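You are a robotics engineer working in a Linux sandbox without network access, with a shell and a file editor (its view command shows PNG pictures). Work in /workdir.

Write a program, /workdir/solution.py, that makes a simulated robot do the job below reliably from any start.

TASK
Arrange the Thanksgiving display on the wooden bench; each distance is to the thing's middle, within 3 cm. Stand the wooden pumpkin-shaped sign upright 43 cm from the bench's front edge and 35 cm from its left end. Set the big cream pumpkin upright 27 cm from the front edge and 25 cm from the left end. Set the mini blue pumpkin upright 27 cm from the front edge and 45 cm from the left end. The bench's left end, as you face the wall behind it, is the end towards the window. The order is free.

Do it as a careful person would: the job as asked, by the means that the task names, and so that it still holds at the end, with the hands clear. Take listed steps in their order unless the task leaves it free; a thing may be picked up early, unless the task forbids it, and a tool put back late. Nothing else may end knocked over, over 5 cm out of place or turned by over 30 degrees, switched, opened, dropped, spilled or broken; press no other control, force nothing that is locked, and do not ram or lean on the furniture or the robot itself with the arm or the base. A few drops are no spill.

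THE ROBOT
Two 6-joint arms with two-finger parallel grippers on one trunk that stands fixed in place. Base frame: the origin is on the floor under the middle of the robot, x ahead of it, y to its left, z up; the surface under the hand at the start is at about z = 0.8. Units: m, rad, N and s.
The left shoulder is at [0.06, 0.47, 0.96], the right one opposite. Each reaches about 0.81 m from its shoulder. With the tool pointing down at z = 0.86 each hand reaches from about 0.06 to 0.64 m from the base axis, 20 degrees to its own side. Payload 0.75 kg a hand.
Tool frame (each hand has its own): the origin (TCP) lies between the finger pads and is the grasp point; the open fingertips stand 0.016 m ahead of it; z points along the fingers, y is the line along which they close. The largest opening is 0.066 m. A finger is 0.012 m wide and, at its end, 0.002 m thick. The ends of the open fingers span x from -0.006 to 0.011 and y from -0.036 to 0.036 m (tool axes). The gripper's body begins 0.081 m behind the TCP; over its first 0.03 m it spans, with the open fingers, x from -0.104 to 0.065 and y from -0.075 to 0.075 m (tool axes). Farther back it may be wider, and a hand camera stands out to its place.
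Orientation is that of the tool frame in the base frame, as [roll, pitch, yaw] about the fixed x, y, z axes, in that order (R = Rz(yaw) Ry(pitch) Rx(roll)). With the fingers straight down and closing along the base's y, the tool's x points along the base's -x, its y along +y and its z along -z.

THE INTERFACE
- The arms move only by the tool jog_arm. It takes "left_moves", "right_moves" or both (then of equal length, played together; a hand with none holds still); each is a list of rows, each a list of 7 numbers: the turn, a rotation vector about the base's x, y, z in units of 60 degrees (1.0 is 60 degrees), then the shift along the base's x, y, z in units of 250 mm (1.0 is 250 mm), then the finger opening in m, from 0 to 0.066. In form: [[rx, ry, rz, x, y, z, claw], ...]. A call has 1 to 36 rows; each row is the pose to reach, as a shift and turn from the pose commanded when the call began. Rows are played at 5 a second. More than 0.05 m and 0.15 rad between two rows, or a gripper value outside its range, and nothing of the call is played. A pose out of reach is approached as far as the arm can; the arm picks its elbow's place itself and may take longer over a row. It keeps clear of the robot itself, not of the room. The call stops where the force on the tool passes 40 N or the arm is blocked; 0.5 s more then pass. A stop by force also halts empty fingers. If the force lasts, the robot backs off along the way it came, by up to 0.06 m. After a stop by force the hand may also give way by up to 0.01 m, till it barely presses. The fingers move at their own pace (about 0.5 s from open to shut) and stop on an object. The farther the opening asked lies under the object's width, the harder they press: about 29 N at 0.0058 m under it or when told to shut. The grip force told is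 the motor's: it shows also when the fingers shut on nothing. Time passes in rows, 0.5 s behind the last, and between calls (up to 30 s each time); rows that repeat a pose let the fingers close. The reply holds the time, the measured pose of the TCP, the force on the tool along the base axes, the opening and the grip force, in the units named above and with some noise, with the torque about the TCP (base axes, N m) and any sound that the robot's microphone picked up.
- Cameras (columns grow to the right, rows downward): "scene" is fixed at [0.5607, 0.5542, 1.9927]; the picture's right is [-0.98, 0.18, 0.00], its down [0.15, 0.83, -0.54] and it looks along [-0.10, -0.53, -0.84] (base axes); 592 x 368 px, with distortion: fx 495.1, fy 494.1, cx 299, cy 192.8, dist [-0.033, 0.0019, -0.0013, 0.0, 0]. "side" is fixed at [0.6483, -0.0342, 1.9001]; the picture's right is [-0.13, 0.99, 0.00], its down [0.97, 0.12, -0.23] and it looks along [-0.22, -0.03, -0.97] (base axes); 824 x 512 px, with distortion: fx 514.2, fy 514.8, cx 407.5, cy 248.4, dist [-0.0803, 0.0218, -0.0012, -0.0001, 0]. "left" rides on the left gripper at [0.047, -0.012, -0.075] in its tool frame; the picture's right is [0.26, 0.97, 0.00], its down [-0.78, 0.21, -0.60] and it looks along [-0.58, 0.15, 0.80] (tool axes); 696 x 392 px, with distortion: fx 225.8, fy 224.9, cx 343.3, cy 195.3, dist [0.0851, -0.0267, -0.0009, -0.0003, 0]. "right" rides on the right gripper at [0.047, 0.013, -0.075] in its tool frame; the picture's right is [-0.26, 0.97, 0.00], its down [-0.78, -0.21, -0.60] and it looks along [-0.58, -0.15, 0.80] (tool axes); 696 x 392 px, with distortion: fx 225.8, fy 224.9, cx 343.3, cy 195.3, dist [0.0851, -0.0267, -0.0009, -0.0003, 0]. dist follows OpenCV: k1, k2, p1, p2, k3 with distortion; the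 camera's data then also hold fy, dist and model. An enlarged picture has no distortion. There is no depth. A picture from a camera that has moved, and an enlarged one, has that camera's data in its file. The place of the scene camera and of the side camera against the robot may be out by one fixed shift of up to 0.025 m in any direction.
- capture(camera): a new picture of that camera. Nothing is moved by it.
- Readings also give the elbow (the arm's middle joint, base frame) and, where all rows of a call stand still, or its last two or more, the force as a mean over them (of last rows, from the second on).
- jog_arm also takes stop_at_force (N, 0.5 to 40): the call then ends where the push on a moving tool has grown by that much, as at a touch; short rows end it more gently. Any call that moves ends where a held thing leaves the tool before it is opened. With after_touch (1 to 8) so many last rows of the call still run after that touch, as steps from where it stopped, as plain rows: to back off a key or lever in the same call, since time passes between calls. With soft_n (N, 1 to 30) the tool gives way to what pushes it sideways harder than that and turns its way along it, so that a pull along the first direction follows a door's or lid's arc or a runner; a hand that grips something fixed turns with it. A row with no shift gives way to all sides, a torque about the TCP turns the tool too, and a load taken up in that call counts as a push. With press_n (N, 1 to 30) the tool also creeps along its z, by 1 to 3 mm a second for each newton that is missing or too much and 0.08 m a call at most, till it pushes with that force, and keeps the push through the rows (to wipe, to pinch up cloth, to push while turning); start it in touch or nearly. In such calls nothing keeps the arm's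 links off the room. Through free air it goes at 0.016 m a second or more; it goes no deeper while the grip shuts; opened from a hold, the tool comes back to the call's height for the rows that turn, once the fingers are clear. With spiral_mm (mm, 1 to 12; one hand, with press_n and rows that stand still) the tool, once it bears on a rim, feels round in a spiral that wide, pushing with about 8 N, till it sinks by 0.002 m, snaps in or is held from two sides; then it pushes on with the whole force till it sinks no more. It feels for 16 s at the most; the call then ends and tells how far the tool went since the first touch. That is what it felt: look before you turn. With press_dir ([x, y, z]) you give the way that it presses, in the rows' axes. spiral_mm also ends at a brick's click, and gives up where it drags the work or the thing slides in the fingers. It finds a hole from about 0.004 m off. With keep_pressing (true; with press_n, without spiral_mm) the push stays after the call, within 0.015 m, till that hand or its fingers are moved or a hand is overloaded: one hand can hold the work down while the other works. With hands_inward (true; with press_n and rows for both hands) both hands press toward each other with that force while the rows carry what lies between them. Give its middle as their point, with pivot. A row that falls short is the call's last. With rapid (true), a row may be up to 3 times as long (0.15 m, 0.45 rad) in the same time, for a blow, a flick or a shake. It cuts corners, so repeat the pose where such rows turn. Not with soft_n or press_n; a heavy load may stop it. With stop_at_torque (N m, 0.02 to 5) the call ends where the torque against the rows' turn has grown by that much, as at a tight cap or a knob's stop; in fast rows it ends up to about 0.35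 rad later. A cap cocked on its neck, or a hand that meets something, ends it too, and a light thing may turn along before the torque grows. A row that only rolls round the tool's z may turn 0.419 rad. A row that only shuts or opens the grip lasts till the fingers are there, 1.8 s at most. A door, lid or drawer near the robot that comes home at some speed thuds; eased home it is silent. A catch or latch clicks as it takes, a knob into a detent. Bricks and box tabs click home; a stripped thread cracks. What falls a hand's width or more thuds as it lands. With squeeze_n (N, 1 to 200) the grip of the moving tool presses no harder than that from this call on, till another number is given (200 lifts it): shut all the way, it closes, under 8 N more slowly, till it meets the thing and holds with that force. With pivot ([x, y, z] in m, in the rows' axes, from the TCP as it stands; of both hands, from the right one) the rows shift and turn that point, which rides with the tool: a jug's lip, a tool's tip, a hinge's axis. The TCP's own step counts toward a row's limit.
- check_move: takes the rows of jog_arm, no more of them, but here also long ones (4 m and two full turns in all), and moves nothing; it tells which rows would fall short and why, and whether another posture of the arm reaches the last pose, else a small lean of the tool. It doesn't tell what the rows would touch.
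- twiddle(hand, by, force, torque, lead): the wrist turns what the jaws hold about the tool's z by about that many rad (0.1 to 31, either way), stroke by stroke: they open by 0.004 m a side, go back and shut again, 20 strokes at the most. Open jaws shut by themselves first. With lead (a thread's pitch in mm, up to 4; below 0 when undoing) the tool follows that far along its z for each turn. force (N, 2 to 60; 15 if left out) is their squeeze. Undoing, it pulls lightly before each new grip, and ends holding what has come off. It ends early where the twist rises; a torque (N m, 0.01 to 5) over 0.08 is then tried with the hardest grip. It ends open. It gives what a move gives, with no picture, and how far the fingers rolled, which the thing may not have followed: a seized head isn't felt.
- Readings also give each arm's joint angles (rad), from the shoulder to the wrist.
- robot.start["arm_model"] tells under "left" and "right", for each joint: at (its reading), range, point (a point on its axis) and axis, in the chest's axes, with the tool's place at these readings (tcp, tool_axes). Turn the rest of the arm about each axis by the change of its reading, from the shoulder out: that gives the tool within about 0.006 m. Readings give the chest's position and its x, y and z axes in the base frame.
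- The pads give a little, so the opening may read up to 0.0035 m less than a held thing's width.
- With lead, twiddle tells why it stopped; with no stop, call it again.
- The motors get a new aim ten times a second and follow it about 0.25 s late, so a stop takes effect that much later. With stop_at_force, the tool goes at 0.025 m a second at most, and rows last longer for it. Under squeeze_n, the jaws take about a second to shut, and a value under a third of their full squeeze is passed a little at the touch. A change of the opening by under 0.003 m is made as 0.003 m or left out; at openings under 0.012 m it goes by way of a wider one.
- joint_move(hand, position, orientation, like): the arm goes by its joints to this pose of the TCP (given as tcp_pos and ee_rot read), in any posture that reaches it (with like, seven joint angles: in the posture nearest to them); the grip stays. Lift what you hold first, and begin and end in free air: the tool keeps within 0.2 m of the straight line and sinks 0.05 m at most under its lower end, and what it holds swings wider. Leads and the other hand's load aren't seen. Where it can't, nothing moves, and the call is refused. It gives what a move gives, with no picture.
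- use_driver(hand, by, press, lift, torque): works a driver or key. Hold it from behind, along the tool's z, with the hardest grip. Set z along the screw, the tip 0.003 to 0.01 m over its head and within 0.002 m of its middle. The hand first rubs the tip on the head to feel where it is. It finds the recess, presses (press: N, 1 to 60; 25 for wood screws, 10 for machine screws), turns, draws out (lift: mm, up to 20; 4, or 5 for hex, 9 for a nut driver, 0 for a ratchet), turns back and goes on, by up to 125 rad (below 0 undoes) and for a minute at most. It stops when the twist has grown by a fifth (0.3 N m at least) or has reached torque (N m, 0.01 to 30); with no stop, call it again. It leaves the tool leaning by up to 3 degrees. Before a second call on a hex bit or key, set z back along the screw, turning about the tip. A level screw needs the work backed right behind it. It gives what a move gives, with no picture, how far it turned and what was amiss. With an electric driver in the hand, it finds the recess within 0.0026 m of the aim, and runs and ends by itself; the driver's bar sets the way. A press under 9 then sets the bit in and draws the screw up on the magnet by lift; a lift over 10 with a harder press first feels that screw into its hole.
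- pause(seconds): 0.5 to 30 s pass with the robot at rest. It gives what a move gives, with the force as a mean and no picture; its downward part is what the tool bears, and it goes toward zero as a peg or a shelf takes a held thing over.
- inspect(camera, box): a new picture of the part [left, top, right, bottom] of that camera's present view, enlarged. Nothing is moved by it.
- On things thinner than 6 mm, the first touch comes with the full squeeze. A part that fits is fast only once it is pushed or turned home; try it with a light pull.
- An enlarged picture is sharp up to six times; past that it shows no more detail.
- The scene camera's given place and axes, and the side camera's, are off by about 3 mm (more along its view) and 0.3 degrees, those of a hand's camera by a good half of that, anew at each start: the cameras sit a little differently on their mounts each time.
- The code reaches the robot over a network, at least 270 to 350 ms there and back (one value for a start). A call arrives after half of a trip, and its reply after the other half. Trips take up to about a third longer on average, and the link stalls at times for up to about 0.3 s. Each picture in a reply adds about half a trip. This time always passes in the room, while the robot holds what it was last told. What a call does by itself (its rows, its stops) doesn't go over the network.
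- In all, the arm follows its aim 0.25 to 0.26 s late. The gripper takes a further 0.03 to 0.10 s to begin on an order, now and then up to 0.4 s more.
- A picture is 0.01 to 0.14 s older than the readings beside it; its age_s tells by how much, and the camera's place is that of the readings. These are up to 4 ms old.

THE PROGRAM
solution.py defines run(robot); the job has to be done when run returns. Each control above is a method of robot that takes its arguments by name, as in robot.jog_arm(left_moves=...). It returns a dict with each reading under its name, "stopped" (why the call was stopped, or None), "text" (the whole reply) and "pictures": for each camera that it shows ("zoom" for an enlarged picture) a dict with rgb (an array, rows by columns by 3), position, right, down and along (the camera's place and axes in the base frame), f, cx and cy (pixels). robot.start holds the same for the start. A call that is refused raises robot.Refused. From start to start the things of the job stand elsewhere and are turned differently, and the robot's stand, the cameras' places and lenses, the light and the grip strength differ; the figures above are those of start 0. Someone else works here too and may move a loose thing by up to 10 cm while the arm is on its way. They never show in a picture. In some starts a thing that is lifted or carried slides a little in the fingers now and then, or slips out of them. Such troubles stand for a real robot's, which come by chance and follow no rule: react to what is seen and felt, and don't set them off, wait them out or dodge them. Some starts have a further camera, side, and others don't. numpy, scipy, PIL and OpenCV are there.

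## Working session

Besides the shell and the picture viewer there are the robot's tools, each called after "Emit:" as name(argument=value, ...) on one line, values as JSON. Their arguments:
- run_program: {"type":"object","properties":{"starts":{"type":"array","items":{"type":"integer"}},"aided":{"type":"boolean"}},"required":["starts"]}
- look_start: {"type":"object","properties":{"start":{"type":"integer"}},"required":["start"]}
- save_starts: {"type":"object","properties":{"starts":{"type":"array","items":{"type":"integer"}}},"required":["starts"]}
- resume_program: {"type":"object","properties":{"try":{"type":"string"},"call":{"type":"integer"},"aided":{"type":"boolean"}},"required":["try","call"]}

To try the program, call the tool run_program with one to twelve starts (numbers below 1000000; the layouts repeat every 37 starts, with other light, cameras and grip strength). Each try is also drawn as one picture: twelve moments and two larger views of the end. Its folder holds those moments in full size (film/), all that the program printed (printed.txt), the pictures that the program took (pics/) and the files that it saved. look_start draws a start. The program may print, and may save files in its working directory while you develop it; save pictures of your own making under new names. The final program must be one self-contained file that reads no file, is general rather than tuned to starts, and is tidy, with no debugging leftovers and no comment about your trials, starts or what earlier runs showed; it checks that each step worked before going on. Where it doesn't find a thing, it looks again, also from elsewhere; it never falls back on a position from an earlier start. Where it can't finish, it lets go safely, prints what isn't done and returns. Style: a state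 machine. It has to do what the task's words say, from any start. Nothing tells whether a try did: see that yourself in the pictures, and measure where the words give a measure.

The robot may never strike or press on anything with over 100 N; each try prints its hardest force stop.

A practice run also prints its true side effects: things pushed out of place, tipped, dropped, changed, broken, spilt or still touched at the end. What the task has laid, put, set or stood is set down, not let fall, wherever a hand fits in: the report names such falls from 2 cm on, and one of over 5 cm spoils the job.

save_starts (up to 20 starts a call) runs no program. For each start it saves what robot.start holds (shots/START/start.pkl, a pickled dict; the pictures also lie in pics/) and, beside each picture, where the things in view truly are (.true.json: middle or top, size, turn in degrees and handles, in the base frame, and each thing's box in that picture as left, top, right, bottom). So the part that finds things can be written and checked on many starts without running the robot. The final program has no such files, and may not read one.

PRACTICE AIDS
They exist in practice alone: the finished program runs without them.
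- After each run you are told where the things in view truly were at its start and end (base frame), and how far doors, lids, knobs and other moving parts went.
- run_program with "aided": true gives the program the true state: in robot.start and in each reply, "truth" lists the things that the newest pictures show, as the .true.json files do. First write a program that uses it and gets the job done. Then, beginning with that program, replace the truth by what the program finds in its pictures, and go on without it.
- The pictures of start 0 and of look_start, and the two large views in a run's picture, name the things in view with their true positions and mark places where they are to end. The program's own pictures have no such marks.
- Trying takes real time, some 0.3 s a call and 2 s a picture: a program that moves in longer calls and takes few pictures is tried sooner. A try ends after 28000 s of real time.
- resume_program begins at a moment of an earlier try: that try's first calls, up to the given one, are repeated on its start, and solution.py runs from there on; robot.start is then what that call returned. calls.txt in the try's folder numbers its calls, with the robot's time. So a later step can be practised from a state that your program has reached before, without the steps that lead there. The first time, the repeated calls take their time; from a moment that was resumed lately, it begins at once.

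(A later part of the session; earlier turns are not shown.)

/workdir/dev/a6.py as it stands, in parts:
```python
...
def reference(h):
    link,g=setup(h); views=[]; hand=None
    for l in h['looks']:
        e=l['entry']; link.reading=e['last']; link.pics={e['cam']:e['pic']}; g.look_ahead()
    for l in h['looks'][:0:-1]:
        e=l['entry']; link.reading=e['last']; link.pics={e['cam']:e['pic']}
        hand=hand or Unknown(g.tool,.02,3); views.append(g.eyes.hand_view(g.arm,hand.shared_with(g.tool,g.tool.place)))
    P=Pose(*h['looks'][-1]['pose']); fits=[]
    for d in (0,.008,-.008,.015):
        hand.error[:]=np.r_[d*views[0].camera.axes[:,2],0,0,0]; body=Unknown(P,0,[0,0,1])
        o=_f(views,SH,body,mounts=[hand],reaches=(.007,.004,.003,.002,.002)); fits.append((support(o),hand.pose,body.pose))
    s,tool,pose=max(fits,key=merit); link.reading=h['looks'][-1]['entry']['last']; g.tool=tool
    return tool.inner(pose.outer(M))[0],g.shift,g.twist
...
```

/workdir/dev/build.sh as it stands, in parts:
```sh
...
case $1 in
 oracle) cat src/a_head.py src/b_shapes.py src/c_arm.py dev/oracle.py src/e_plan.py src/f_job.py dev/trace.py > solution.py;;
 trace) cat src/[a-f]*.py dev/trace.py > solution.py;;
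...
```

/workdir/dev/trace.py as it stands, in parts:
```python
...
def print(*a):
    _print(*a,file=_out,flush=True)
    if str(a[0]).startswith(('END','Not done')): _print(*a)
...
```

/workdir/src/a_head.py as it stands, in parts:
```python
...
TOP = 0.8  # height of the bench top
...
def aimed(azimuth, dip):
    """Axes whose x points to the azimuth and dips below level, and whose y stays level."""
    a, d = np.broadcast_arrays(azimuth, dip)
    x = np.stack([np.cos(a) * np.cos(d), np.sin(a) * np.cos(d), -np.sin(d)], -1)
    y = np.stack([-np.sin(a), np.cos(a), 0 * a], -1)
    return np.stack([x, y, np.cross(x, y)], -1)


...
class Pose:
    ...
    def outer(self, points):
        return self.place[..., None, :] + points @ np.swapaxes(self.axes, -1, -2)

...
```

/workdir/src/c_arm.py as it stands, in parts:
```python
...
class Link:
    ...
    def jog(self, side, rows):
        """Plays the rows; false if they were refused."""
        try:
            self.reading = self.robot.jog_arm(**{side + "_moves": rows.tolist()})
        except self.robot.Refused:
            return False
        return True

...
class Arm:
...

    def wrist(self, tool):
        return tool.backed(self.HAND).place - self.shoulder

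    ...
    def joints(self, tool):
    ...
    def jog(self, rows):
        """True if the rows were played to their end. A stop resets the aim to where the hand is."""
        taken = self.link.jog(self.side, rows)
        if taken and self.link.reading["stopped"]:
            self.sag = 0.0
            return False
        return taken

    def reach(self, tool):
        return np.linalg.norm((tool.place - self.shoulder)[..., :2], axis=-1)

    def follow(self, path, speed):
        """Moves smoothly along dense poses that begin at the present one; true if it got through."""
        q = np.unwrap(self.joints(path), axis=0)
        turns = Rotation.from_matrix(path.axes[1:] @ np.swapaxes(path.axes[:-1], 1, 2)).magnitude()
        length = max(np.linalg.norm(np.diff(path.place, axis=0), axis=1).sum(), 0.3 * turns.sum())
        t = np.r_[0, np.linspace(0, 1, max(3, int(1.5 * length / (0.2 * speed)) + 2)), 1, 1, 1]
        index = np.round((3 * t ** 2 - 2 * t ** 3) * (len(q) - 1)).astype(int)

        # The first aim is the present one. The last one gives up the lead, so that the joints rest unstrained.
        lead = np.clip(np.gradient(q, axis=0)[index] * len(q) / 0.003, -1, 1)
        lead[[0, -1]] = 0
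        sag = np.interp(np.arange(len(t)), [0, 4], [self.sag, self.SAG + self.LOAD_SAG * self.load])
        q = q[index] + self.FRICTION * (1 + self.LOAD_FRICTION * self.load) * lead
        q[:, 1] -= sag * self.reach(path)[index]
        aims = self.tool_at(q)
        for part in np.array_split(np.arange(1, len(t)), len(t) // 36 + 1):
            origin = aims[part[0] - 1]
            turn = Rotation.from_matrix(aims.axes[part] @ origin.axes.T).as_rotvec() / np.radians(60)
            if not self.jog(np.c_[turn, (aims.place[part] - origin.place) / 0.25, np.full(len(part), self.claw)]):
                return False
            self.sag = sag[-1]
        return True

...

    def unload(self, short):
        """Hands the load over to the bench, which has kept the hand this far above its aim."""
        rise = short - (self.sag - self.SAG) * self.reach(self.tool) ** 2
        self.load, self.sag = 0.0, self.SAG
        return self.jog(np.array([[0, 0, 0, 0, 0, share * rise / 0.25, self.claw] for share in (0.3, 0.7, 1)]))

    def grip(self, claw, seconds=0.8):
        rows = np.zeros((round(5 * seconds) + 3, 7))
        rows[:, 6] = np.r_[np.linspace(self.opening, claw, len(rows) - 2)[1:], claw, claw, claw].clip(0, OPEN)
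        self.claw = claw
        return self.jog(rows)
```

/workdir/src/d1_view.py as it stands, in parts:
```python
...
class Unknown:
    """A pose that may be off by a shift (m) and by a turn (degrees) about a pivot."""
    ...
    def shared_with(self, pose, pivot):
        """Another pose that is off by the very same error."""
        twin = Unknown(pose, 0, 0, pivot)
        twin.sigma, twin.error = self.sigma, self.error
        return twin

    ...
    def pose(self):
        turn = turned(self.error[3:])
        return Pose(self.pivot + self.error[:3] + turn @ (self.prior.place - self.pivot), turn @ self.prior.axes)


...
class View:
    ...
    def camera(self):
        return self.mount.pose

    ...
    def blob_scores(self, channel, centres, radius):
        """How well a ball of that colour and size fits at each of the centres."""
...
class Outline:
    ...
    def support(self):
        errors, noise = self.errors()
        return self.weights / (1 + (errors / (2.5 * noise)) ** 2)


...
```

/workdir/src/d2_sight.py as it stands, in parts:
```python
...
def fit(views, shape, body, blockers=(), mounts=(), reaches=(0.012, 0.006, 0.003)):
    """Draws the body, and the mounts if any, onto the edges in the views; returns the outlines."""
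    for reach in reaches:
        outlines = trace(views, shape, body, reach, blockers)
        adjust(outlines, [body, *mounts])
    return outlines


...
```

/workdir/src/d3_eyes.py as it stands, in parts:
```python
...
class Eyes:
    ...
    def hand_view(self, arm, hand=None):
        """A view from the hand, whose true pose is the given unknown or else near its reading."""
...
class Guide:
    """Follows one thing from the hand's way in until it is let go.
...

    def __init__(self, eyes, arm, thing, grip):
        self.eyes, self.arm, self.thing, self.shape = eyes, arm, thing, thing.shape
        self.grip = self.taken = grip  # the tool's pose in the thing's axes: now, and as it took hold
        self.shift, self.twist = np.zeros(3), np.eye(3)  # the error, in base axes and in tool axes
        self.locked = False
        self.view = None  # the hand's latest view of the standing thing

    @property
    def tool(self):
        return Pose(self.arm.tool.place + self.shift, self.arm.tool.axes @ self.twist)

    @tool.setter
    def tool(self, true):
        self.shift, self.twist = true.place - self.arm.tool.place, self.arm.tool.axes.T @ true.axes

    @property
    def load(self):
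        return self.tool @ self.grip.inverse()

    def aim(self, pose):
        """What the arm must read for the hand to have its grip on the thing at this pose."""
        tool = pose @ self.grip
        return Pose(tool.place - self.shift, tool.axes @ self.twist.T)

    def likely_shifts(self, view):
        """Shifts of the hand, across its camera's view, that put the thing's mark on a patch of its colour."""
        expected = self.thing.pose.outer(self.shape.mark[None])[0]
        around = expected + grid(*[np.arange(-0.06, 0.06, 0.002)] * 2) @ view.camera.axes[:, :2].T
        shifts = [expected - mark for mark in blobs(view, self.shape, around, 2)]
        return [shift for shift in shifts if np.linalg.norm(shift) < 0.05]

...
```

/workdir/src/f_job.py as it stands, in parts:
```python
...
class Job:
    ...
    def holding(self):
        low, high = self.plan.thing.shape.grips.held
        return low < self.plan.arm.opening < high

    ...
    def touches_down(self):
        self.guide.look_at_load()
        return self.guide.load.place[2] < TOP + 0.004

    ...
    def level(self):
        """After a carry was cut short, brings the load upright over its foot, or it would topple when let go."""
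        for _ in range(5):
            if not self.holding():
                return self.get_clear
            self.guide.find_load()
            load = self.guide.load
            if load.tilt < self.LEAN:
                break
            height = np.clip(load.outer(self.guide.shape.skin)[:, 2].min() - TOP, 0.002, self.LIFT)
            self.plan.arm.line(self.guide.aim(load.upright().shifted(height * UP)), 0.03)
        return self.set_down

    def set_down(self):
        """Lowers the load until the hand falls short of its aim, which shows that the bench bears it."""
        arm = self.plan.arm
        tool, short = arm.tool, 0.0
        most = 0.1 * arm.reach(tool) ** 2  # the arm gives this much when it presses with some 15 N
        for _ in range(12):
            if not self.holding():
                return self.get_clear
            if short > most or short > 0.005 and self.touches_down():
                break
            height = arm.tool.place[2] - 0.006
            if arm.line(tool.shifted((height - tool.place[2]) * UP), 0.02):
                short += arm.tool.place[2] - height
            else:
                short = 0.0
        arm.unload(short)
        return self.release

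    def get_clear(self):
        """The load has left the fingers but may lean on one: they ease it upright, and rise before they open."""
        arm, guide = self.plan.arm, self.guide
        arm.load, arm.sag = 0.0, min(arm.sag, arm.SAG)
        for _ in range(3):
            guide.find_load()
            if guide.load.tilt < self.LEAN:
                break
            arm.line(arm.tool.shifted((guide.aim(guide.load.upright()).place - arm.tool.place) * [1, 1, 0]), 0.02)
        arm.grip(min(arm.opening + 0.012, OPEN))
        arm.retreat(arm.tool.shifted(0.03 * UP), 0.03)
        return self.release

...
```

```bash
cd /workdir; python3 - <<'EOF'
p='src/c_arm.py'; s=open(p).read()
a=s.index('    def unload(self, short):'); b=s.index('    def grip(self, claw')
s=s[:a]+'''    def sink(self, depth):
        """Lowers the aim by the shoulder alone, the softest joint; returns how far the hand fell short."""
        tool = self.tool
        turn = aimed(self.joints(tool)[0], 0.0)[:, 1] * depth / self.reach(tool)
        row = np.r_[turn / np.radians(60), np.cross(turn, tool.place - self.shoulder) / 0.25]
        if not self.jog(np.c_[np.outer([0.3, 0.7, 1], row), np.full(3, self.claw)]):
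            return 0.0
        short = depth + self.tool.place[2] - tool.place[2]
        self.sag -= short / self.reach(tool) ** 2
        return short

'''+s[b:]
s=s.replace('''    def wrist(self, tool):''','''    @property
    def friction(self):
        return self.FRICTION * (1 + self.LOAD_FRICTION * self.load)

    def wrist(self, tool):''')
s=s.replace("q = q[index] + self.FRICTION * (1 + self.LOAD_FRICTION * self.load) * lead","q = q[index] + self.friction * lead")
open(p,'w').write(s)
p='src/d3_eyes.py'; s=open(p).read()
s=s.replace('''    def aim(self, pose):''','''    @property
    def height(self):
        """Of the load's lowest point above the bench."""
        return self.load.outer(self.shape.skin)[:, 2].min() - TOP

    def aim(self, pose):''')
open(p,'w').write(s)
p='src/f_job.py'; s=open(p).read()
s=s.replace("return self.guide.load.place[2] < TOP + 0.004","return self.guide.height < 0.003")
s=s.replace("height = np.clip(load.outer(self.guide.shape.skin)[:, 2].min() - TOP, 0.002, self.LIFT)","height = np.clip(self.guide.height, 0.002, self.LIFT)")
a=s.index('        tool, short = arm.tool, 0.0'); b=s.index('    def get_clear(self):')
s=s[:a]+'''        reach, short = arm.reach(arm.tool), 0.0
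        most = 0.1 * reach ** 2  # the arm gives this much when it presses with some 15 N
        arm.sink(arm.friction[1] * reach)
        for _ in range(14):
            if not self.holding():
                return self.get_clear
            if short > most or short > 0.005 and self.touches_down():
                break
            lag = arm.sink(0.006)
            short = lag + short * (lag > 0.003)
        arm.sink(-short)
        arm.load = 0.0
        return self.release

'''+s[b:]
open(p,'w').write(s)
EOF
cd dev; sed -i "s/link.pics={e\['cam'\]:e\['pic'\]}; g.look_ahead()/link.pics={e['cam']:e['pic']}; g.look_ahead(); F.clear()/" a6.py; grep -n "F.clear" a6.py | cut -c1-160; ls va.py vb.py v0.py
cat > ab.sh <<'EOF'
ulimit -v 2500000; export OPENBLAS_NUM_THREADS=1 OMP_NUM_THREADS=1
timeout 200 python3 a6.py 1 0/100
for v in "$@"; do echo == $v; (timeout 400 python3 a6.py 4 0/2 $v.py > /tmp/a.txt & timeout 400 python3 a6.py 4 1/2 $v.py > /tmp/b.txt; wait); cat /tmp/a.txt /tmp/b.txt | cut -c1-120; done; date
EOF
cd /workdir; timeout 20 grep -h "survey True" runs/0[2-4]*/printed.txt runs/04*/log.txt | timeout 20 python3 -c "
import sys,re,numpy as np
E={}
for l in sys.stdin:
    for k,a,b in re.findall(r'([cwm])\[ *(-?\d+) +(-?\d+)\]',l): E.setdefault(k,[]).append((int(a),int(b)))
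for k,v in E.items():
    v=np.array(v); print(k,len(v),v.mean(0).round(1),v.std(0).round(1),np.percentile(np.hypot(*v.T),[50,90,99,100]))
"
```

```text
9:        e=l['entry']; link.reading=e['last']; link.pics={e['cam']:e['pic']}; g.look_ahead(); F.clear()
32:            e=l['entry']; link.reading=e['last']; link.pics={e['cam']:e['pic']}; F.clear(); oks.append(g.look_ahead()); tr.append(max(f[3] for f in F))
c 117 [0.5 0.3] [1.3 2.5] [ 1.41421356  4.47213595  6.89969696 12.04159458]
w 118 [1.6 1.4] [1.7 2.7] [ 2.82842712  6.15530037  9.87139677 10.63014581]
m 117 [ 1.1 -0.3] [1.1 2.1] [2.23606798 4.24264069 5.08317639 8.        ]ls: cannot access 'va.py': No such file or directory
ls: cannot access 'vb.py': No such file or directory
ls: cannot access 'v0.py': No such file or directory
```

```bash
cd /workdir/dev; cat > va.py <<'EOF'
def look_ahead(self):
    hand = Unknown(self.tool, 0.008, 1.5) if self.locked else Unknown(self.tool, 0.016, 3)
    view = self.view = self.eyes.hand_view(self.arm, hand)
    shifts = [np.zeros(3)] + ([] if self.locked else self.likely_shifts(view))
    depths = np.outer([0, -0.01, 0.01], view.camera.axes[:, 2])
    fits = []
    for start in (shift + depth for shift in shifts for depth in depths):
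        hand.error[:] = np.r_[start, 0, 0, 0]
        body = Unknown(self.thing.pose, 0, [0, 0, self.shape.heading_doubt])
        outlines = lib.fit([view], self.shape, body, mounts=[hand], reaches=(0.012, 0.007, 0.004, 0.003, 0.002))
        mark = body.pose.outer(self.shape.mark[None])
        coloured = self.locked or view.blob_scores(self.shape.colour, mark, self.shape.mark_radius)[0] > 0.25
        fits.append((coloured * support(outlines) - 0.004 * hand.surprise, hand.error.copy(), body.pose))
    score, hand.error[:], pose = max(fits, key=merit)
    self.locked = score > 0.2
    if self.locked:
        self.tool, self.thing.pose = hand.pose, pose
    return self.locked
Guide.look_ahead=look_ahead
EOF
cat > vb.py <<'EOF'
def look_ahead(self):
    hand = Unknown(self.tool, 0.008, 1.5) if self.locked else Unknown(self.tool, 0.016, 3)
    view = self.eyes.hand_view(self.arm, hand); views=[view]
    if self.locked:
        self.view.mount=hand.shared_with(self.view.camera,self.view.mount.pivot+self.view.mount.error[:3]); views.append(self.view)
    self.view=view
    shifts = [np.zeros(3)] + ([] if self.locked else self.likely_shifts(view))
    depths = np.outer([0, -0.01, 0.01], view.camera.axes[:, 2])
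    fits = []
    for start in (shift + depth for shift in shifts for depth in depths):
        hand.error[:] = np.r_[start, 0, 0, 0]
        body = Unknown(self.thing.pose, 0, [0, 0, self.shape.heading_doubt])
        outlines = lib.fit(views, self.shape, body, mounts=[hand], reaches=(0.012, 0.007, 0.004, 0.003, 0.002))
        mark = body.pose.outer(self.shape.mark[None])
        coloured = self.locked or view.blob_scores(self.shape.colour, mark, self.shape.mark_radius)[0] > 0.25
        fits.append((coloured * support(outlines) - 0.004 * hand.surprise, hand.error.copy(), body.pose))
    score, hand.error[:], pose = max(fits, key=merit)
    self.locked = score > 0.2
    if self.locked:
        self.tool, self.thing.pose = hand.pose, pose
    return self.locked
Guide.look_ahead=look_ahead
EOF
echo > v0.py; timeout 560 bash ab.sh v0 va vb 2>&1
```

```text
n 2 lost 0 mean [-0.3  0.6  0.1] sd [0.5 0.2 0.1] >4: 0 >7: 0 twist [1.8 1.8 1.8]
== v0
  off 024_start3103 2 1 [ 2.8  1.8 -3.6] d0 13 twist 7 [0.49, 0.49, 0.54, 0.54]
  off 028_start3116 1 2 [ 3.6  0.7 -2.9] d0 32 twist 10 [0.4, 0.5, 0.43, 0.47]
  off 028_start3116 1 3 [ 4.6  1.6 -4.8] d0 30 twist 4 [0.44, 0.5, 0.52, 0.56]
  off 028_start3121 1 1 [ 4.8  1.5 -4.8] d0 12 twist 5 [0.37, 0.41, 0.48, 0.44]
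  off 028_start3121 1 2 [ 2.9  0.7 -3. ] d0 15 twist 3 [0.34, 0.44, 0.47, 0.48]
  off 044_start8012 1 0 [-3.3  0.4  3. ] d0 35 twist 3 [0.49, 0.59, 0.58, 0.55]
n 228 lost 0 mean [ 0.2  0.3 -0.1] sd [1.  0.5 1.2] >4: 6 >7: 0 twist [1.6 3.4 6.7]
  lost 024_start3106 2 3 1 d0 37 [0.07]
  off 024_start3109 1 3 [ 2.6  2.8 -3.2] d0 24 twist 7 [0.5, 0.52, 0.58, 0.57]
  off 024_start3110 1 0 [-4.1  0.2 -0.2] d0 7 twist 2 [0.6, 0.61, 0.59, 0.61]
  off 024_start3110 1 2 [-4.2  0.1  0. ] d0 26 twist 2 [0.6, 0.59, 0.59, 0.62]
  off 028_start3120 1 3 [ 3.7  1.5 -4.4] d0 24 twist 9 [0.46, 0.48, 0.49, 0.46]
  lost 032_start4013 2 2 1 d0 22 [0.18]
  off 045_start8012 1 3 [ 5.9  1.8 -5. ] d0 26 twist 7 [0.38, 0.36, 0.39, 0.44]
n 226 lost 2 mean [ 0.2  0.4 -0.3] sd [1.  0.6 1. ] >4: 5 >7: 1 twist [1.5 3.2 6.5]
== va
  off 028_start3120 4 1 [-1.7  1.2  3.8] d0 16 twist 2 [0.52, 0.54, 0.52, 0.53]
  off 028_start3120 4 3 [-1.9  1.3  4.4] d0 19 twist 2 [0.52, 0.55, 0.5, 0.52]
  off 029_start3126 2 3 [-4.3 -0.3  1.4] d0 20 twist 3 [0.5, 0.56, 0.59, 0.54]
n 228 lost 0 mean [-0.2  0.2  0.2] sd [0.9 0.5 1. ] >4: 3 >7: 0 twist [1.5 3.1 6.2]
  lost 024_start3106 2 3 1 d0 37 [0.09]
  off 024_start3110 1 0 [-4.4  0.2  0.2] d0 7 twist 2 [0.6, 0.61, 0.58, 0.62]
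  off 024_start3110 1 1 [-4.6  0.1  0.3] d0 31 twist 2 [0.59, 0.6, 0.58, 0.62]
  off 024_start3110 1 2 [-4.4  0.2  0.2] d0 26 twist 2 [0.6, 0.61, 0.58, 0.62]
  off 024_start3110 1 3 [-4.4  0.2  0.3] d0 33 twist 2 [0.57, 0.62, 0.58, 0.63]
  lost 032_start4013 2 2 1 d0 22 [0.17]
n 226 lost 2 mean [-0.2  0.2  0. ] sd [1.  0.5 1. ] >4: 4 >7: 0 twist [1.4 3.1 6.3]
== vb
  off 028_start3121 1 1 [ 3.4  0.6 -2.7] d0 12 twist 5 [0.36, 0.42, 0.52, 0.56]
  off 028_start3121 1 2 [ 4.   0.8 -3.3] d0 15 twist 6 [0.38, 0.42, 0.51, 0.53]
n 228 lost 0 mean [0.1 0.1 0. ] sd [0.7 0.3 0.8] >4: 2 >7: 0 twist [0.8 1.9 5.4]
  lost 024_start3106 2 3 1 d0 37 [0.09]
  lost 032_start4013 2 2 1 d0 22 [0.17]
n 226 lost 2 mean [ 0.   0.1 -0. ] sd [0.6 0.4 0.6] >4: 0 >7: 0 twist [0.7 2.  4.2]
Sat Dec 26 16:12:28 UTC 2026
```

```bash
cd /workdir; ls; wc -l src/*; cat dev/vb.py; cat dev/build.sh
```

```text
__pycache__
dev
keep
mont.py
pics
runs
shots
solution.py
src
start0
tab.py
  139 src/a_head.py
  161 src/b_shapes.py
  208 src/c_arm.py
  236 src/d1_view.py
  129 src/d2_sight.py
  238 src/d3_eyes.py
  158 src/e_plan.py
  249 src/f_job.py
 1518 total
def look_ahead(self):
    hand = Unknown(self.tool, 0.008, 1.5) if self.locked else Unknown(self.tool, 0.016, 3)
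    view = self.eyes.hand_view(self.arm, hand); views=[view]
    if self.locked:
        self.view.mount=hand.shared_with(self.view.camera,self.view.mount.pivot+self.view.mount.error[:3]); views.append(self.view)
    self.view=view
    shifts = [np.zeros(3)] + ([] if self.locked else self.likely_shifts(view))
    depths = np.outer([0, -0.01, 0.01], view.camera.axes[:, 2])
    fits = []
    for start in (shift + depth for shift in shifts for depth in depths):
        hand.error[:] = np.r_[start, 0, 0, 0]
        body = Unknown(self.thing.pose, 0, [0, 0, self.shape.heading_doubt])
        outlines = lib.fit(views, self.shape, body, mounts=[hand], reaches=(0.012, 0.007, 0.004, 0.003, 0.002))
        mark = body.pose.outer(self.shape.mark[None])
        coloured = self.locked or view.blob_scores(self.shape.colour, mark, self.shape.mark_radius)[0] > 0.25
        fits.append((coloured * support(outlines) - 0.004 * hand.surprise, hand.error.copy(), body.pose))
    score, hand.error[:], pose = max(fits, key=merit)
    self.locked = score > 0.2
    if self.locked:
        self.tool, self.thing.pose = hand.pose, pose
    return self.locked
Guide.look_ahead=look_ahead
#!/bin/bash
# usage: build.sh oracle|trace|final
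cd /workdir
case $1 in
 oracle) cat src/a_head.py src/b_shapes.py src/c_arm.py dev/oracle.py src/e_plan.py src/f_job.py dev/trace.py > solution.py;;
 trace) cat src/[a-f]*.py dev/trace.py > solution.py;;
 final) cat src/[a-f]*.py > solution.py;;
esac
python3 -m py_compile solution.py && wc -l solution.py
```

```bash
cd /workdir; cat src/a_head.py src/b_shapes.py src/c_arm.py
```

```text
"""Arranges the Thanksgiving display: a wooden sign and two pumpkins on the bench.

The bench's edges and the three things are found by fitting their outlines in the
pictures. Each thing is then picked up under the hand camera's guidance, carried low
over the bench, set down by feel and measured again. A thing that one arm cannot bring
all the way is set down in between for the other arm. `Job` is the state machine.
"""
from dataclasses import dataclass, field, replace
from operator import itemgetter

import cv2
import numpy as np
from scipy.spatial.transform import Rotation, Slerp

# Where each thing's middle belongs: metres from the bench's front edge and its left end.
PLACES = {
    "cream pumpkin": (0.27, 0.25),
    "wooden sign": (0.43, 0.35),
    "mini pumpkin": (0.27, 0.45),
}
TOLERANCE = 0.03
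TOP = 0.8  # height of the bench top
CLEAR_HEIGHT = 1.1  # a hand this high passes over everything in the working area
OPEN = 0.066  # largest opening of the fingers
UP = np.array([0.0, 0.0, 1.0])


# ---------------------------------------------------------------------------- geometry

def unit(v):
    return v / np.maximum(np.linalg.norm(v, axis=-1, keepdims=True), 1e-12)


def wrap(angle):
    return (angle + np.pi) % (2 * np.pi) - np.pi


def ramp(value, low, high):
    return np.clip((value - low) / (high - low), 0, 1)


def turned(vector):
    return Rotation.from_rotvec(vector).as_matrix()


def aimed(azimuth, dip):
    """Axes whose x points to the azimuth and dips below level, and whose y stays level."""
    a, d = np.broadcast_arrays(azimuth, dip)
    x = np.stack([np.cos(a) * np.cos(d), np.sin(a) * np.cos(d), -np.sin(d)], -1)
    y = np.stack([-np.sin(a), np.cos(a), 0 * a], -1)
    return np.stack([x, y, np.cross(x, y)], -1)


def grid(*axes):
    return np.stack(np.meshgrid(*axes, indexing="ij"), -1).reshape(-1, len(axes))


@dataclass
class Pose:
    """A place and its axes (as columns); both may carry leading batch dimensions."""
    place: np.ndarray
    axes: np.ndarray

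    @staticmethod
    def standing(x, y, yaw):
        x, y, yaw = np.broadcast_arrays(x, y, yaw)
        return Pose(np.stack([x, y, np.full(x.shape, TOP)], -1), aimed(yaw, 0.0))

    @staticmethod
    def pointing(place, azimuth, pitch):
        """A tool pose with the fingers pitched down from level and closing level."""
        axes = aimed(np.radians(azimuth), np.radians(pitch + 90))
        return Pose(place + 0 * axes[..., 0], axes)

    def __getitem__(self, index):
        return Pose(self.place[index], self.axes[index])

    def __matmul__(self, other):
        return Pose(self.place + (self.axes @ other.place[..., None])[..., 0], self.axes @ other.axes)

    def inverse(self):
        axes = np.swapaxes(self.axes, -1, -2)
        return Pose(-(axes @ self.place[..., None])[..., 0], axes)

    def outer(self, points):
        return self.place[..., None, :] + points @ np.swapaxes(self.axes, -1, -2)

    def inner(self, points):
        return (points - self.place) @ self.axes

    def shifted(self, shift):
        return Pose(self.place + shift, self.axes)

    def backed(self, distance):
        return self.shifted(-distance * self.axes[..., 2])

    def upright(self):
        """Standing on the bench, at the same spot and with the same heading."""
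        return Pose.standing(self.place[0], self.place[1], self.yaw)

    def towards(self, other, count):
        """Evenly spaced poses from this one to the other."""
        t = np.linspace(0, 1, count)
        ends = Rotation.from_matrix(np.array([self.axes, other.axes]))
        return Pose(self.place + t[:, None] * (other.place - self.place), Slerp([0, 1], ends)(t).as_matrix())

    @property
    def yaw(self):
        return np.arctan2(self.axes[..., 1, 0], self.axes[..., 0, 0])

    @property
    def tilt(self):
        return np.arccos(np.clip(self.axes[..., 2, 2], -1, 1))


def tube(nodes):
    """Points on circles around a chain of (x, y, z, radius) nodes."""
    nodes = np.array(nodes)
    along = unit(np.gradient(nodes[:, :3], axis=0))
    first = unit(np.cross(along, [0.1, 1.0, 0.0]))
    second = np.cross(along, first)
    angle = np.linspace(0, 2 * np.pi, 24, endpoint=False)[:, None, None]
    return (nodes[:, :3] + nodes[:, 3:] * (np.cos(angle) * first + np.sin(angle) * second)).reshape(-1, 3)


def respaced(nodes, first, count):
    """So many nodes along a chain, from a fractional index to its end."""
    where = np.linspace(first, len(nodes) - 1, count)
    return np.stack([np.interp(where, np.arange(len(nodes)), column) for column in nodes.T], -1)


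def distance_to_balls(points, balls):
    return (np.linalg.norm(points[..., None, :] - balls[:, :3], axis=-1) - balls[:, 3]).min(-1)


def rounded_box(a, b, radius):
    """Signed distance to a rounded rectangle, given the excess over its core on both axes."""
    return np.hypot(np.maximum(a, 0), np.maximum(b, 0)) + np.minimum(np.maximum(a, b), 0) - radius


# ------------------------------------------------------------------------------ shapes
# Each shape has its origin under its middle. Its contours name the picture channel that
# is higher inside of them than outside.

@dataclass
class Grips:
    """The ways to take a thing, in its own axes, and how the fingers work on it."""
    tools: Pose
    costs: np.ndarray
    wide: float  # opening on the way in
    tight: float  # opening asked for when holding
    held: tuple  # range of openings that show it is between the fingers


class Pumpkin:
    """A ring of lobes with a stem that leans or curls towards x."""
    shows_heading = False
    least_colouring = 0.0
    leg = 0.06  # it is measured again each time that it has been carried this far

    def __init__(self, ring, lobe, half, stem, colour, mass):
        self.ring, self.lobe, self.half, self.colour, self.mass = ring, lobe, half, colour, mass
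        self.stem = np.array(stem)
        self.middle = np.array([0.0, 0.0, half])
        self.mark, self.mark_radius = self.middle, (ring + lobe + half) / 2
        up, around = grid(np.radians(np.arange(-90, 91, 10)), np.radians(np.arange(0, 360, 8))).T
        radius = ring + lobe * np.cos(up)
        body = np.c_[radius * np.cos(around), radius * np.sin(around), half * (1 + np.sin(up))]
        self.skin = body[::11]
        self.body, self.extent = body, 1.5 * (ring + lobe)
        self.by_stem = self.curled = 2 * (ring + lobe) > OPEN
        self.heading_doubt = 2 * self.by_stem
        self.grips = self.stem_grips() if self.by_stem else self.body_grips()

    def body_grips(self):
        azimuth, pitch = grid(np.arange(0, 360, 10), np.arange(45, 91, 9)).T
        tools = Pose.pointing(self.middle + 0.004 * UP, azimuth, pitch)
        return Grips(tools, ((pitch - 72) / 25) ** 2, OPEN, 0.04, (0.046, 0.063))

    def stem_grips(self):
        """The fingers close across the stem's curl, above its tapered foot."""
        side, skew, pitch = grid([0, 180], np.arange(-30, 31, 10), np.arange(45, 91, 9)).T
        tools = Pose.pointing(np.array([0.0075, 0.0, 0.099]), side + skew, pitch).backed(0.006)
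        costs = ((pitch - 66) / 25) ** 2 + (skew / 22) ** 2 + 0.4 * (side == 0)
        return Grips(tools, costs, 0.044, 0.0, (0.004, 0.024))

    def body_distance(self, points):
        core = self.ring + self.lobe - self.half
        return rounded_box(np.hypot(points[..., 0], points[..., 1]) - core,
                           np.abs(points[..., 2] - self.half), self.half)

    def distance(self, points):
        return np.minimum(self.body_distance(points), distance_to_balls(points, self.stem))

    def headings(self, last):
        """Headings worth trying, given the last known pose, if any."""
        return [last.yaw if last else 0.0]

    def contours(self, view, pose, reach):
        """The outlines to look for, as (points, outward picture directions, channel)."""
        found = [(*contour(view, pose, self.body, 60), self.colour + " edge")]
        if self.by_stem and view.scale(pose.place) > 1000 and reach < 0.005:
            points, outward = flanks(view, pose, self.stem, 16)
            front = unhidden(view, pose.outer(points), [(self.body_distance, pose)], 0)
            found.append((points[front], outward[front], "dark edge"))
        return found


class Sign:
    """A pumpkin-shaped slab along x, with a twine stem and a spray of leaves on its -y face."""
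    colour, by_stem, curled, shows_heading = "twine", True, False, True
    extent, heading_doubt, mass = 0.17, 1, 0.55
    least_colouring = 0.25  # only its stem in the air shows that it is standing
    leg = 0.022  # if it slides onto the bench, it is not dragged far enough to topple
    half_thickness = 0.019
    rim = np.array([(0.05, 0.2), (0.07, 0.198), (0.09, 0.192), (0.11, 0.18), (0.127, 0.16), (0.137, 0.135),
                    (0.14, 0.1), (0.139, 0.07), (0.134, 0.045), (0.123, 0.025), (0.11, 0.012), (0.095, 0.003),
                    (0.08, 0.0)])
    stem = np.array([(0.006, 0.0, 0.1995, 0.0122), (-0.0025, 0.0, 0.2185, 0.0119), (-0.019, 0.0, 0.239, 0.0104)])
    spray = np.array([(0.03, -0.033, 0.185, 0.018), (0.06, -0.022, 0.2, 0.014), (0.085, -0.022, 0.2, 0.014)])
    middle = np.array([0.0, -0.012, 0.12])
    mark, mark_radius = stem[:, :3].mean(0), 0.016

    def __init__(self):
        rim = np.vstack([self.rim, self.rim * [-1, 1]])
        faces = [np.insert(rim, 1, side * self.half_thickness, axis=1) for side in (-1, 1)]
        self.skin = np.vstack(faces + [face * [0.5, 1, 1] for face in faces] + [self.spray[:, :3] - [0, 0.012, 0]])
        self.faces, self.twine = faces, tube(self.stem)
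        self.grips = self.stem_grips()

    def stem_grips(self):
        """The fingers close square to the leaning stem, so that they do not tip the sign."""
        side, skew, pitch = grid([0, 180], np.arange(-65, 66, 10), np.arange(20, 81, 6)).T
        foot, middle, tip = self.stem[:, :3]
        level = Pose.pointing(middle + 0.2 * (tip - middle), side + skew, pitch)
        z = level.axes[..., 2]
        y = unit(np.cross(middle - foot, z))
        roll = np.arccos(np.clip((y * level.axes[..., 1]).sum(-1), -1, 1))
        tools = Pose(level.place, np.stack([np.cross(y, z), y, z], -1))
        costs = ((pitch - 40) / 25) ** 2 + (roll / 0.4) ** 4
        return Grips(tools[roll < 0.5], costs[roll < 0.5], 0.056, 0.0155, (0.0165, 0.032))

    def body_distance(self, points):
        profile = rounded_box(np.abs(points[..., 0]) - 0.075, np.abs(points[..., 2] - 0.1) - 0.035, 0.065)
        return rounded_box(profile, np.abs(points[..., 1]) - self.half_thickness, 0)

    def distance(self, points):
        return np.minimum(self.body_distance(points), distance_to_balls(points, np.vstack([self.stem, self.spray])))

    def headings(self, last):
        """Front and back look alike, so a known sign is not taken to be reversed."""
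        return last.yaw + np.radians(np.arange(-80, 81, 20)) if last else np.radians(np.arange(0, 360, 20))

    def ornament(self, view, pose):
        """How well the blue leaf shows where it belongs, which tells front from back."""
        return view.blob_scores("blue", pose.outer(self.spray[1:, :3]), 0.012).max()

    def contours(self, view, pose, reach):
        """The outlines to look for, as (points, outward picture directions, channel)."""
        facing = unit(pose.inner(view.camera.place - 0.1 * UP))[1]
        found = [(*contour(view, pose, self.twine, 40), "twine edge")]
        slab = [(*contour(view, pose, np.vstack(self.faces), 90), "any edge")]
        if abs(facing) > 0.4:
            slab.append((*contour(view, pose, self.faces[int(facing > 0)], 70), "dark edge"))
        for points, outward, channel in slab:
            bare = distance_to_balls(points, np.vstack([self.stem, self.spray])) > 0.012
            if abs(facing) < min(0.4, 0.08 + 15 * reach):  # seen this flat, the near face's edges are unclear
                bare &= np.sign(facing) * points[:, 1] < 0.9 * self.half_thickness
            found.append((points[bare], outward[bare], channel))
        return found


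SHAPES = {
    "cream pumpkin": Pumpkin(0.025, 0.0365, 0.043, colour="cream", mass=0.28, stem=[
        (0.0, 0.0, 0.079, 0.0095), (0.005, 0.0, 0.096, 0.006), (0.014, -0.001, 0.104, 0.0043),
        (0.025, -0.001, 0.107, 0.0035), (0.033, 0.001, 0.102, 0.0027)]),
    "wooden sign": Sign(),
    "mini pumpkin": Pumpkin(0.011, 0.0175, 0.0235, colour="blue", mass=0.05, stem=[
        (0.0, 0.0, 0.043, 0.005), (0.004, 0.0, 0.057, 0.0035)]),
}


@dataclass
class Thing:
    name: str
    shape: object
    pose: Pose = None  # where it was last seen standing
    seen: bool = False
    goal: np.ndarray = None
    plans: list = field(default_factory=list)  # all that were begun for it
    curl_votes: list = field(default_factory=list)  # from each view of its stem since it was last gripped

    @property
    def miss(self):
        """How far its middle is from where it belongs."""
        return np.linalg.norm(self.pose.outer(self.shape.middle[None])[0, :2] - self.goal[:2])

    def at_goal(self, yaw):
        centred = Pose.standing(self.goal[0], self.goal[1], yaw)
        return centred.shifted(-centred.axes @ (self.shape.middle * [1, 1, 0]))


# -------------------------------------------------------------------------------- arms

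class Link:
    """The robot together with its latest readings."""

    def __init__(self, robot):
        self.robot = robot
        self.reading = robot.start

    def jog(self, side, rows):
        """Plays the rows; false if they were refused."""
        try:
            self.reading = self.robot.jog_arm(**{side + "_moves": rows.tolist()})
        except self.robot.Refused:
            return False
        return True

    def picture(self, camera):
        return self.robot.capture(camera=camera)["pictures"][camera]

    def enlargement(self, camera, box):
        """The enlarged picture, or None if it was refused."""
        try:
            return self.robot.inspect(camera=camera, box=[int(value) for value in box])["pictures"]["zoom"]
        except self.robot.Refused:
            return None


# Balls (x, y, z, radius) that fill the gripper's body and its camera, in the tool's axes.
GRIPPER = np.array([(0.0, -0.05, -0.105, 0.03), (0.0, 0.0, -0.105, 0.03), (0.0, 0.05, -0.105, 0.03),
                    (-0.04, 0.0, -0.11, 0.03), (-0.078, 0.0, -0.108, 0.036), (0.05, 0.0, -0.085, 0.02),
                    (0.0, 0.0, -0.15, 0.045), (0.0, 0.0, -0.2, 0.045)])


def hand_balls(opening):
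    """Balls that fill the fingers and the gripper."""
    finger = [(0.002, 0.002, 0.011, 0.006), (0.002, 0.005, -0.002, 0.009), (0.001, 0.01, -0.02, 0.014),
              (0.002, 0.017, -0.045, 0.021), (0.002, 0.02, -0.07, 0.024)]
    return np.vstack([[(x, side * (opening / 2 + y), z, r) for x, y, z, r in finger for side in (-1, 1)], GRIPPER])


class Arm:
    """One arm. Its joints sag and stick, so every aim leads the wanted joint angles.

    Angles here are geometric: azimuth, upper arm dip, elbow bend, then roll, pitch, roll.
    """
    UPPER, FORE, HAND = 0.306, 0.3, 0.2
    FRICTION = np.array([0.003, 0.0185, 0.007, 0.0033, 0.0037, 0.0035])  # lag of each joint, rad
    SAG = 0.04  # rad at the shoulder for each metre of reach
    LOAD_SAG, LOAD_FRICTION = 0.055, 0.7  # sag, and share of friction, that each kilogram adds
    TO_WRIST = np.array([[0.0, 0.0, -1.0], [0.0, 1.0, 0.0], [1.0, 0.0, 0.0]])

    def __init__(self, link, side):
        self.link, self.side = link, side
        self.outward = 1 if side == "left" else -1
        self.shoulder = np.array(link.reading["chest position"]) + [0.06, 0.47 * self.outward, 0.0]
        self.rest = Pose.pointing(np.array([0.3, 0.56 * self.outward, CLEAR_HEIGHT]), 0, 90)
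        self.claw = OPEN
        self.load = 0.0  # kg in the hand
        self.sag = self.SAG  # the sag that the present aim allows for

    @property
    def tool(self):
        reading = self.link.reading
        return Pose(np.array(reading[self.side + "_tcp_pos"]),
                    Rotation.from_euler("xyz", reading[self.side + "_ee_rot"]).as_matrix())

    @property
    def opening(self):
        return self.link.reading[self.side + "_grip_width"]

    @property
    def friction(self):
        return self.FRICTION * (1 + self.LOAD_FRICTION * self.load)

    def wrist(self, tool):
        return tool.backed(self.HAND).place - self.shoulder

    def span(self, tool):
        return np.linalg.norm(self.wrist(tool), axis=-1)

    def joints(self, tool):
        wrist, span = self.wrist(tool), self.span(tool)
        upper, fore = self.UPPER, self.FORE
        azimuth = np.arctan2(wrist[..., 1], wrist[..., 0])
        dip = -np.arcsin(wrist[..., 2] / span)
        dip -= np.arccos(np.clip((upper ** 2 + span ** 2 - fore ** 2) / (2 * upper * span), -1, 1))
        bend = np.arccos(np.clip((span ** 2 - upper ** 2 - fore ** 2) / (2 * upper * fore), -1, 1))
        m = np.swapaxes(aimed(azimuth, dip + bend), -1, -2) @ tool.axes @ self.TO_WRIST
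        return np.stack([azimuth, dip, bend, np.arctan2(m[..., 1, 0], -m[..., 2, 0]),
                         np.arccos(np.clip(m[..., 0, 0], -1, 1)), np.arctan2(m[..., 0, 1], m[..., 0, 2])], -1)

    def elbow(self, joints):
        return self.shoulder + self.UPPER * aimed(joints[..., 0], joints[..., 1])[..., 0]

    def tool_at(self, joints):
        fore = aimed(joints[..., 0], joints[..., 1] + joints[..., 2])
        hand = fore @ Rotation.from_euler("XYX", joints[..., 3:]).as_matrix()
        return Pose(self.elbow(joints) + self.FORE * fore[..., 0] + self.HAND * hand[..., 0], hand @ self.TO_WRIST.T)

    def strain(self, tool):
        """How awkward the poses are; infinite if out of reach or near a joint's limit."""
        q, span = self.joints(tool), self.span(tool)
        roll = np.maximum(np.abs(q[..., 3]) + 1.0, np.abs(q[..., 5]))
        fine = (span > 0.22) & (span < 0.585) & (q[..., 1] < -0.18) & (roll < 2.9)
        fine &= (q[..., 4] > 0.2) & (q[..., 4] < 2.12)
        cost = 6 * ramp(span, 0.47, 0.585) ** 4 + 8 * ramp(span, 0.565, 0.585) ** 2 + 0.1 * q[..., 3] ** 2
        cost += 2 * ramp(-q[..., 4], -0.5, -0.2) ** 2 + ramp(q[..., 4], 1.9, 2.12) + ramp(roll, 2.2, 2.9)
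        return np.where(fine, cost, np.inf)

    def balls(self, tool, opening=OPEN):
        """Centres and radii of balls that fill the hand and the forearm."""
        hand = hand_balls(opening)
        elbow = self.elbow(self.joints(tool))[..., None, :]
        wrist = tool.backed(self.HAND).place[..., None, :]
        forearm = wrist + np.linspace(0.2, 1, 5)[:, None] * (elbow - wrist)
        return np.concatenate([tool.outer(hand[:, :3]), forearm], -2), np.r_[hand[:, 3], [0.04] * 5]

    def jog(self, rows):
        """True if the rows were played to their end. A stop resets the aim to where the hand is."""
        taken = self.link.jog(self.side, rows)
        if taken and self.link.reading["stopped"]:
            self.sag = 0.0
            return False
        return taken

    def reach(self, tool):
        return np.linalg.norm((tool.place - self.shoulder)[..., :2], axis=-1)

    def follow(self, path, speed):
        """Moves smoothly along dense poses that begin at the present one; true if it got through."""
        q = np.unwrap(self.joints(path), axis=0)
        turns = Rotation.from_matrix(path.axes[1:] @ np.swapaxes(path.axes[:-1], 1, 2)).magnitude()
        length = max(np.linalg.norm(np.diff(path.place, axis=0), axis=1).sum(), 0.3 * turns.sum())
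        t = np.r_[0, np.linspace(0, 1, max(3, int(1.5 * length / (0.2 * speed)) + 2)), 1, 1, 1]
        index = np.round((3 * t ** 2 - 2 * t ** 3) * (len(q) - 1)).astype(int)

        # The first aim is the present one. The last one gives up the lead, so that the joints rest unstrained.
        lead = np.clip(np.gradient(q, axis=0)[index] * len(q) / 0.003, -1, 1)
        lead[[0, -1]] = 0
        sag = np.interp(np.arange(len(t)), [0, 4], [self.sag, self.SAG + self.LOAD_SAG * self.load])
        q = q[index] + self.friction * lead
        q[:, 1] -= sag * self.reach(path)[index]
        aims = self.tool_at(q)
        for part in np.array_split(np.arange(1, len(t)), len(t) // 36 + 1):
            origin = aims[part[0] - 1]
            turn = Rotation.from_matrix(aims.axes[part] @ origin.axes.T).as_rotvec() / np.radians(60)
            if not self.jog(np.c_[turn, (aims.place[part] - origin.place) / 0.25, np.full(len(part), self.claw)]):
                return False
            self.sag = sag[-1]
        return True

    def line(self, goal, speed):
        return self.follow(self.tool.towards(goal, 200), speed)

    def join(self, path, speed):
        """Follows a path that begins near the present pose, easing onto it on the way."""
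        tool, start = self.tool, path[0]
        fade = np.linspace(1, 0, len(path.place))[:, None] ** 2
        shift, twist = tool.place - start.place, Rotation.from_matrix(tool.axes @ start.axes.T).as_rotvec()
        return self.follow(Pose(path.place + fade * shift, turned(fade * twist) @ path.axes), speed)

    def retreat(self, goal, speed):
        """Goes straight to a goal in the clear, and on again if friction was taken for a collision."""
        return any(self.line(goal, speed) for _ in range(3))

    def settle(self, goal, speed):
        """Goes straight to the goal and takes out what the joints fall short."""
        for _ in range(3):
            if not self.line(goal, speed):
                return False
            if np.linalg.norm(self.tool.place - goal.place) < 0.0025:
                break
        return True

    def swing(self, goal):
        """Goes to the goal with all joints turning evenly, without dipping on the way."""
        path = self.tool_at(np.linspace(self.joints(self.tool), self.joints(goal), 200))
        height = path.place[:, 2]
        path.place[:, 2] = np.maximum(height, np.linspace(height[0], height[-1], len(height)))
        return self.follow(path, 0.16)

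    def above(self, tool):
        """The tool raised clear of everything on the bench, and drawn in to stay within easy reach."""
        tool = tool.shifted(np.maximum(CLEAR_HEIGHT - tool.place[..., 2:], 0) * UP)
        wrist = self.wrist(tool)
        level = wrist * [1, 1, 0]
        excess = np.linalg.norm(level, axis=-1) - np.sqrt(np.maximum(0.53 ** 2 - wrist[..., 2] ** 2, 0))
        return tool.shifted(-np.maximum(excess, 0)[..., None] * unit(level))

    def sink(self, depth):
        """Lowers the aim by the shoulder alone, the softest joint; returns how far the hand fell short."""
        tool = self.tool
        turn = aimed(self.joints(tool)[0], 0.0)[:, 1] * depth / self.reach(tool)
        row = np.r_[turn / np.radians(60), np.cross(turn, tool.place - self.shoulder) / 0.25]
        if not self.jog(np.c_[np.outer([0.3, 0.7, 1], row), np.full(3, self.claw)]):
            return 0.0
        short = depth + self.tool.place[2] - tool.place[2]
        self.sag -= short / self.reach(tool) ** 2
        return short

    def grip(self, claw, seconds=0.8):
        rows = np.zeros((round(5 * seconds) + 3, 7))
        rows[:, 6] = np.r_[np.linspace(self.opening, claw, len(rows) - 2)[1:], claw, claw, claw].clip(0, OPEN)
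        self.claw = claw
        return self.jog(rows)
```

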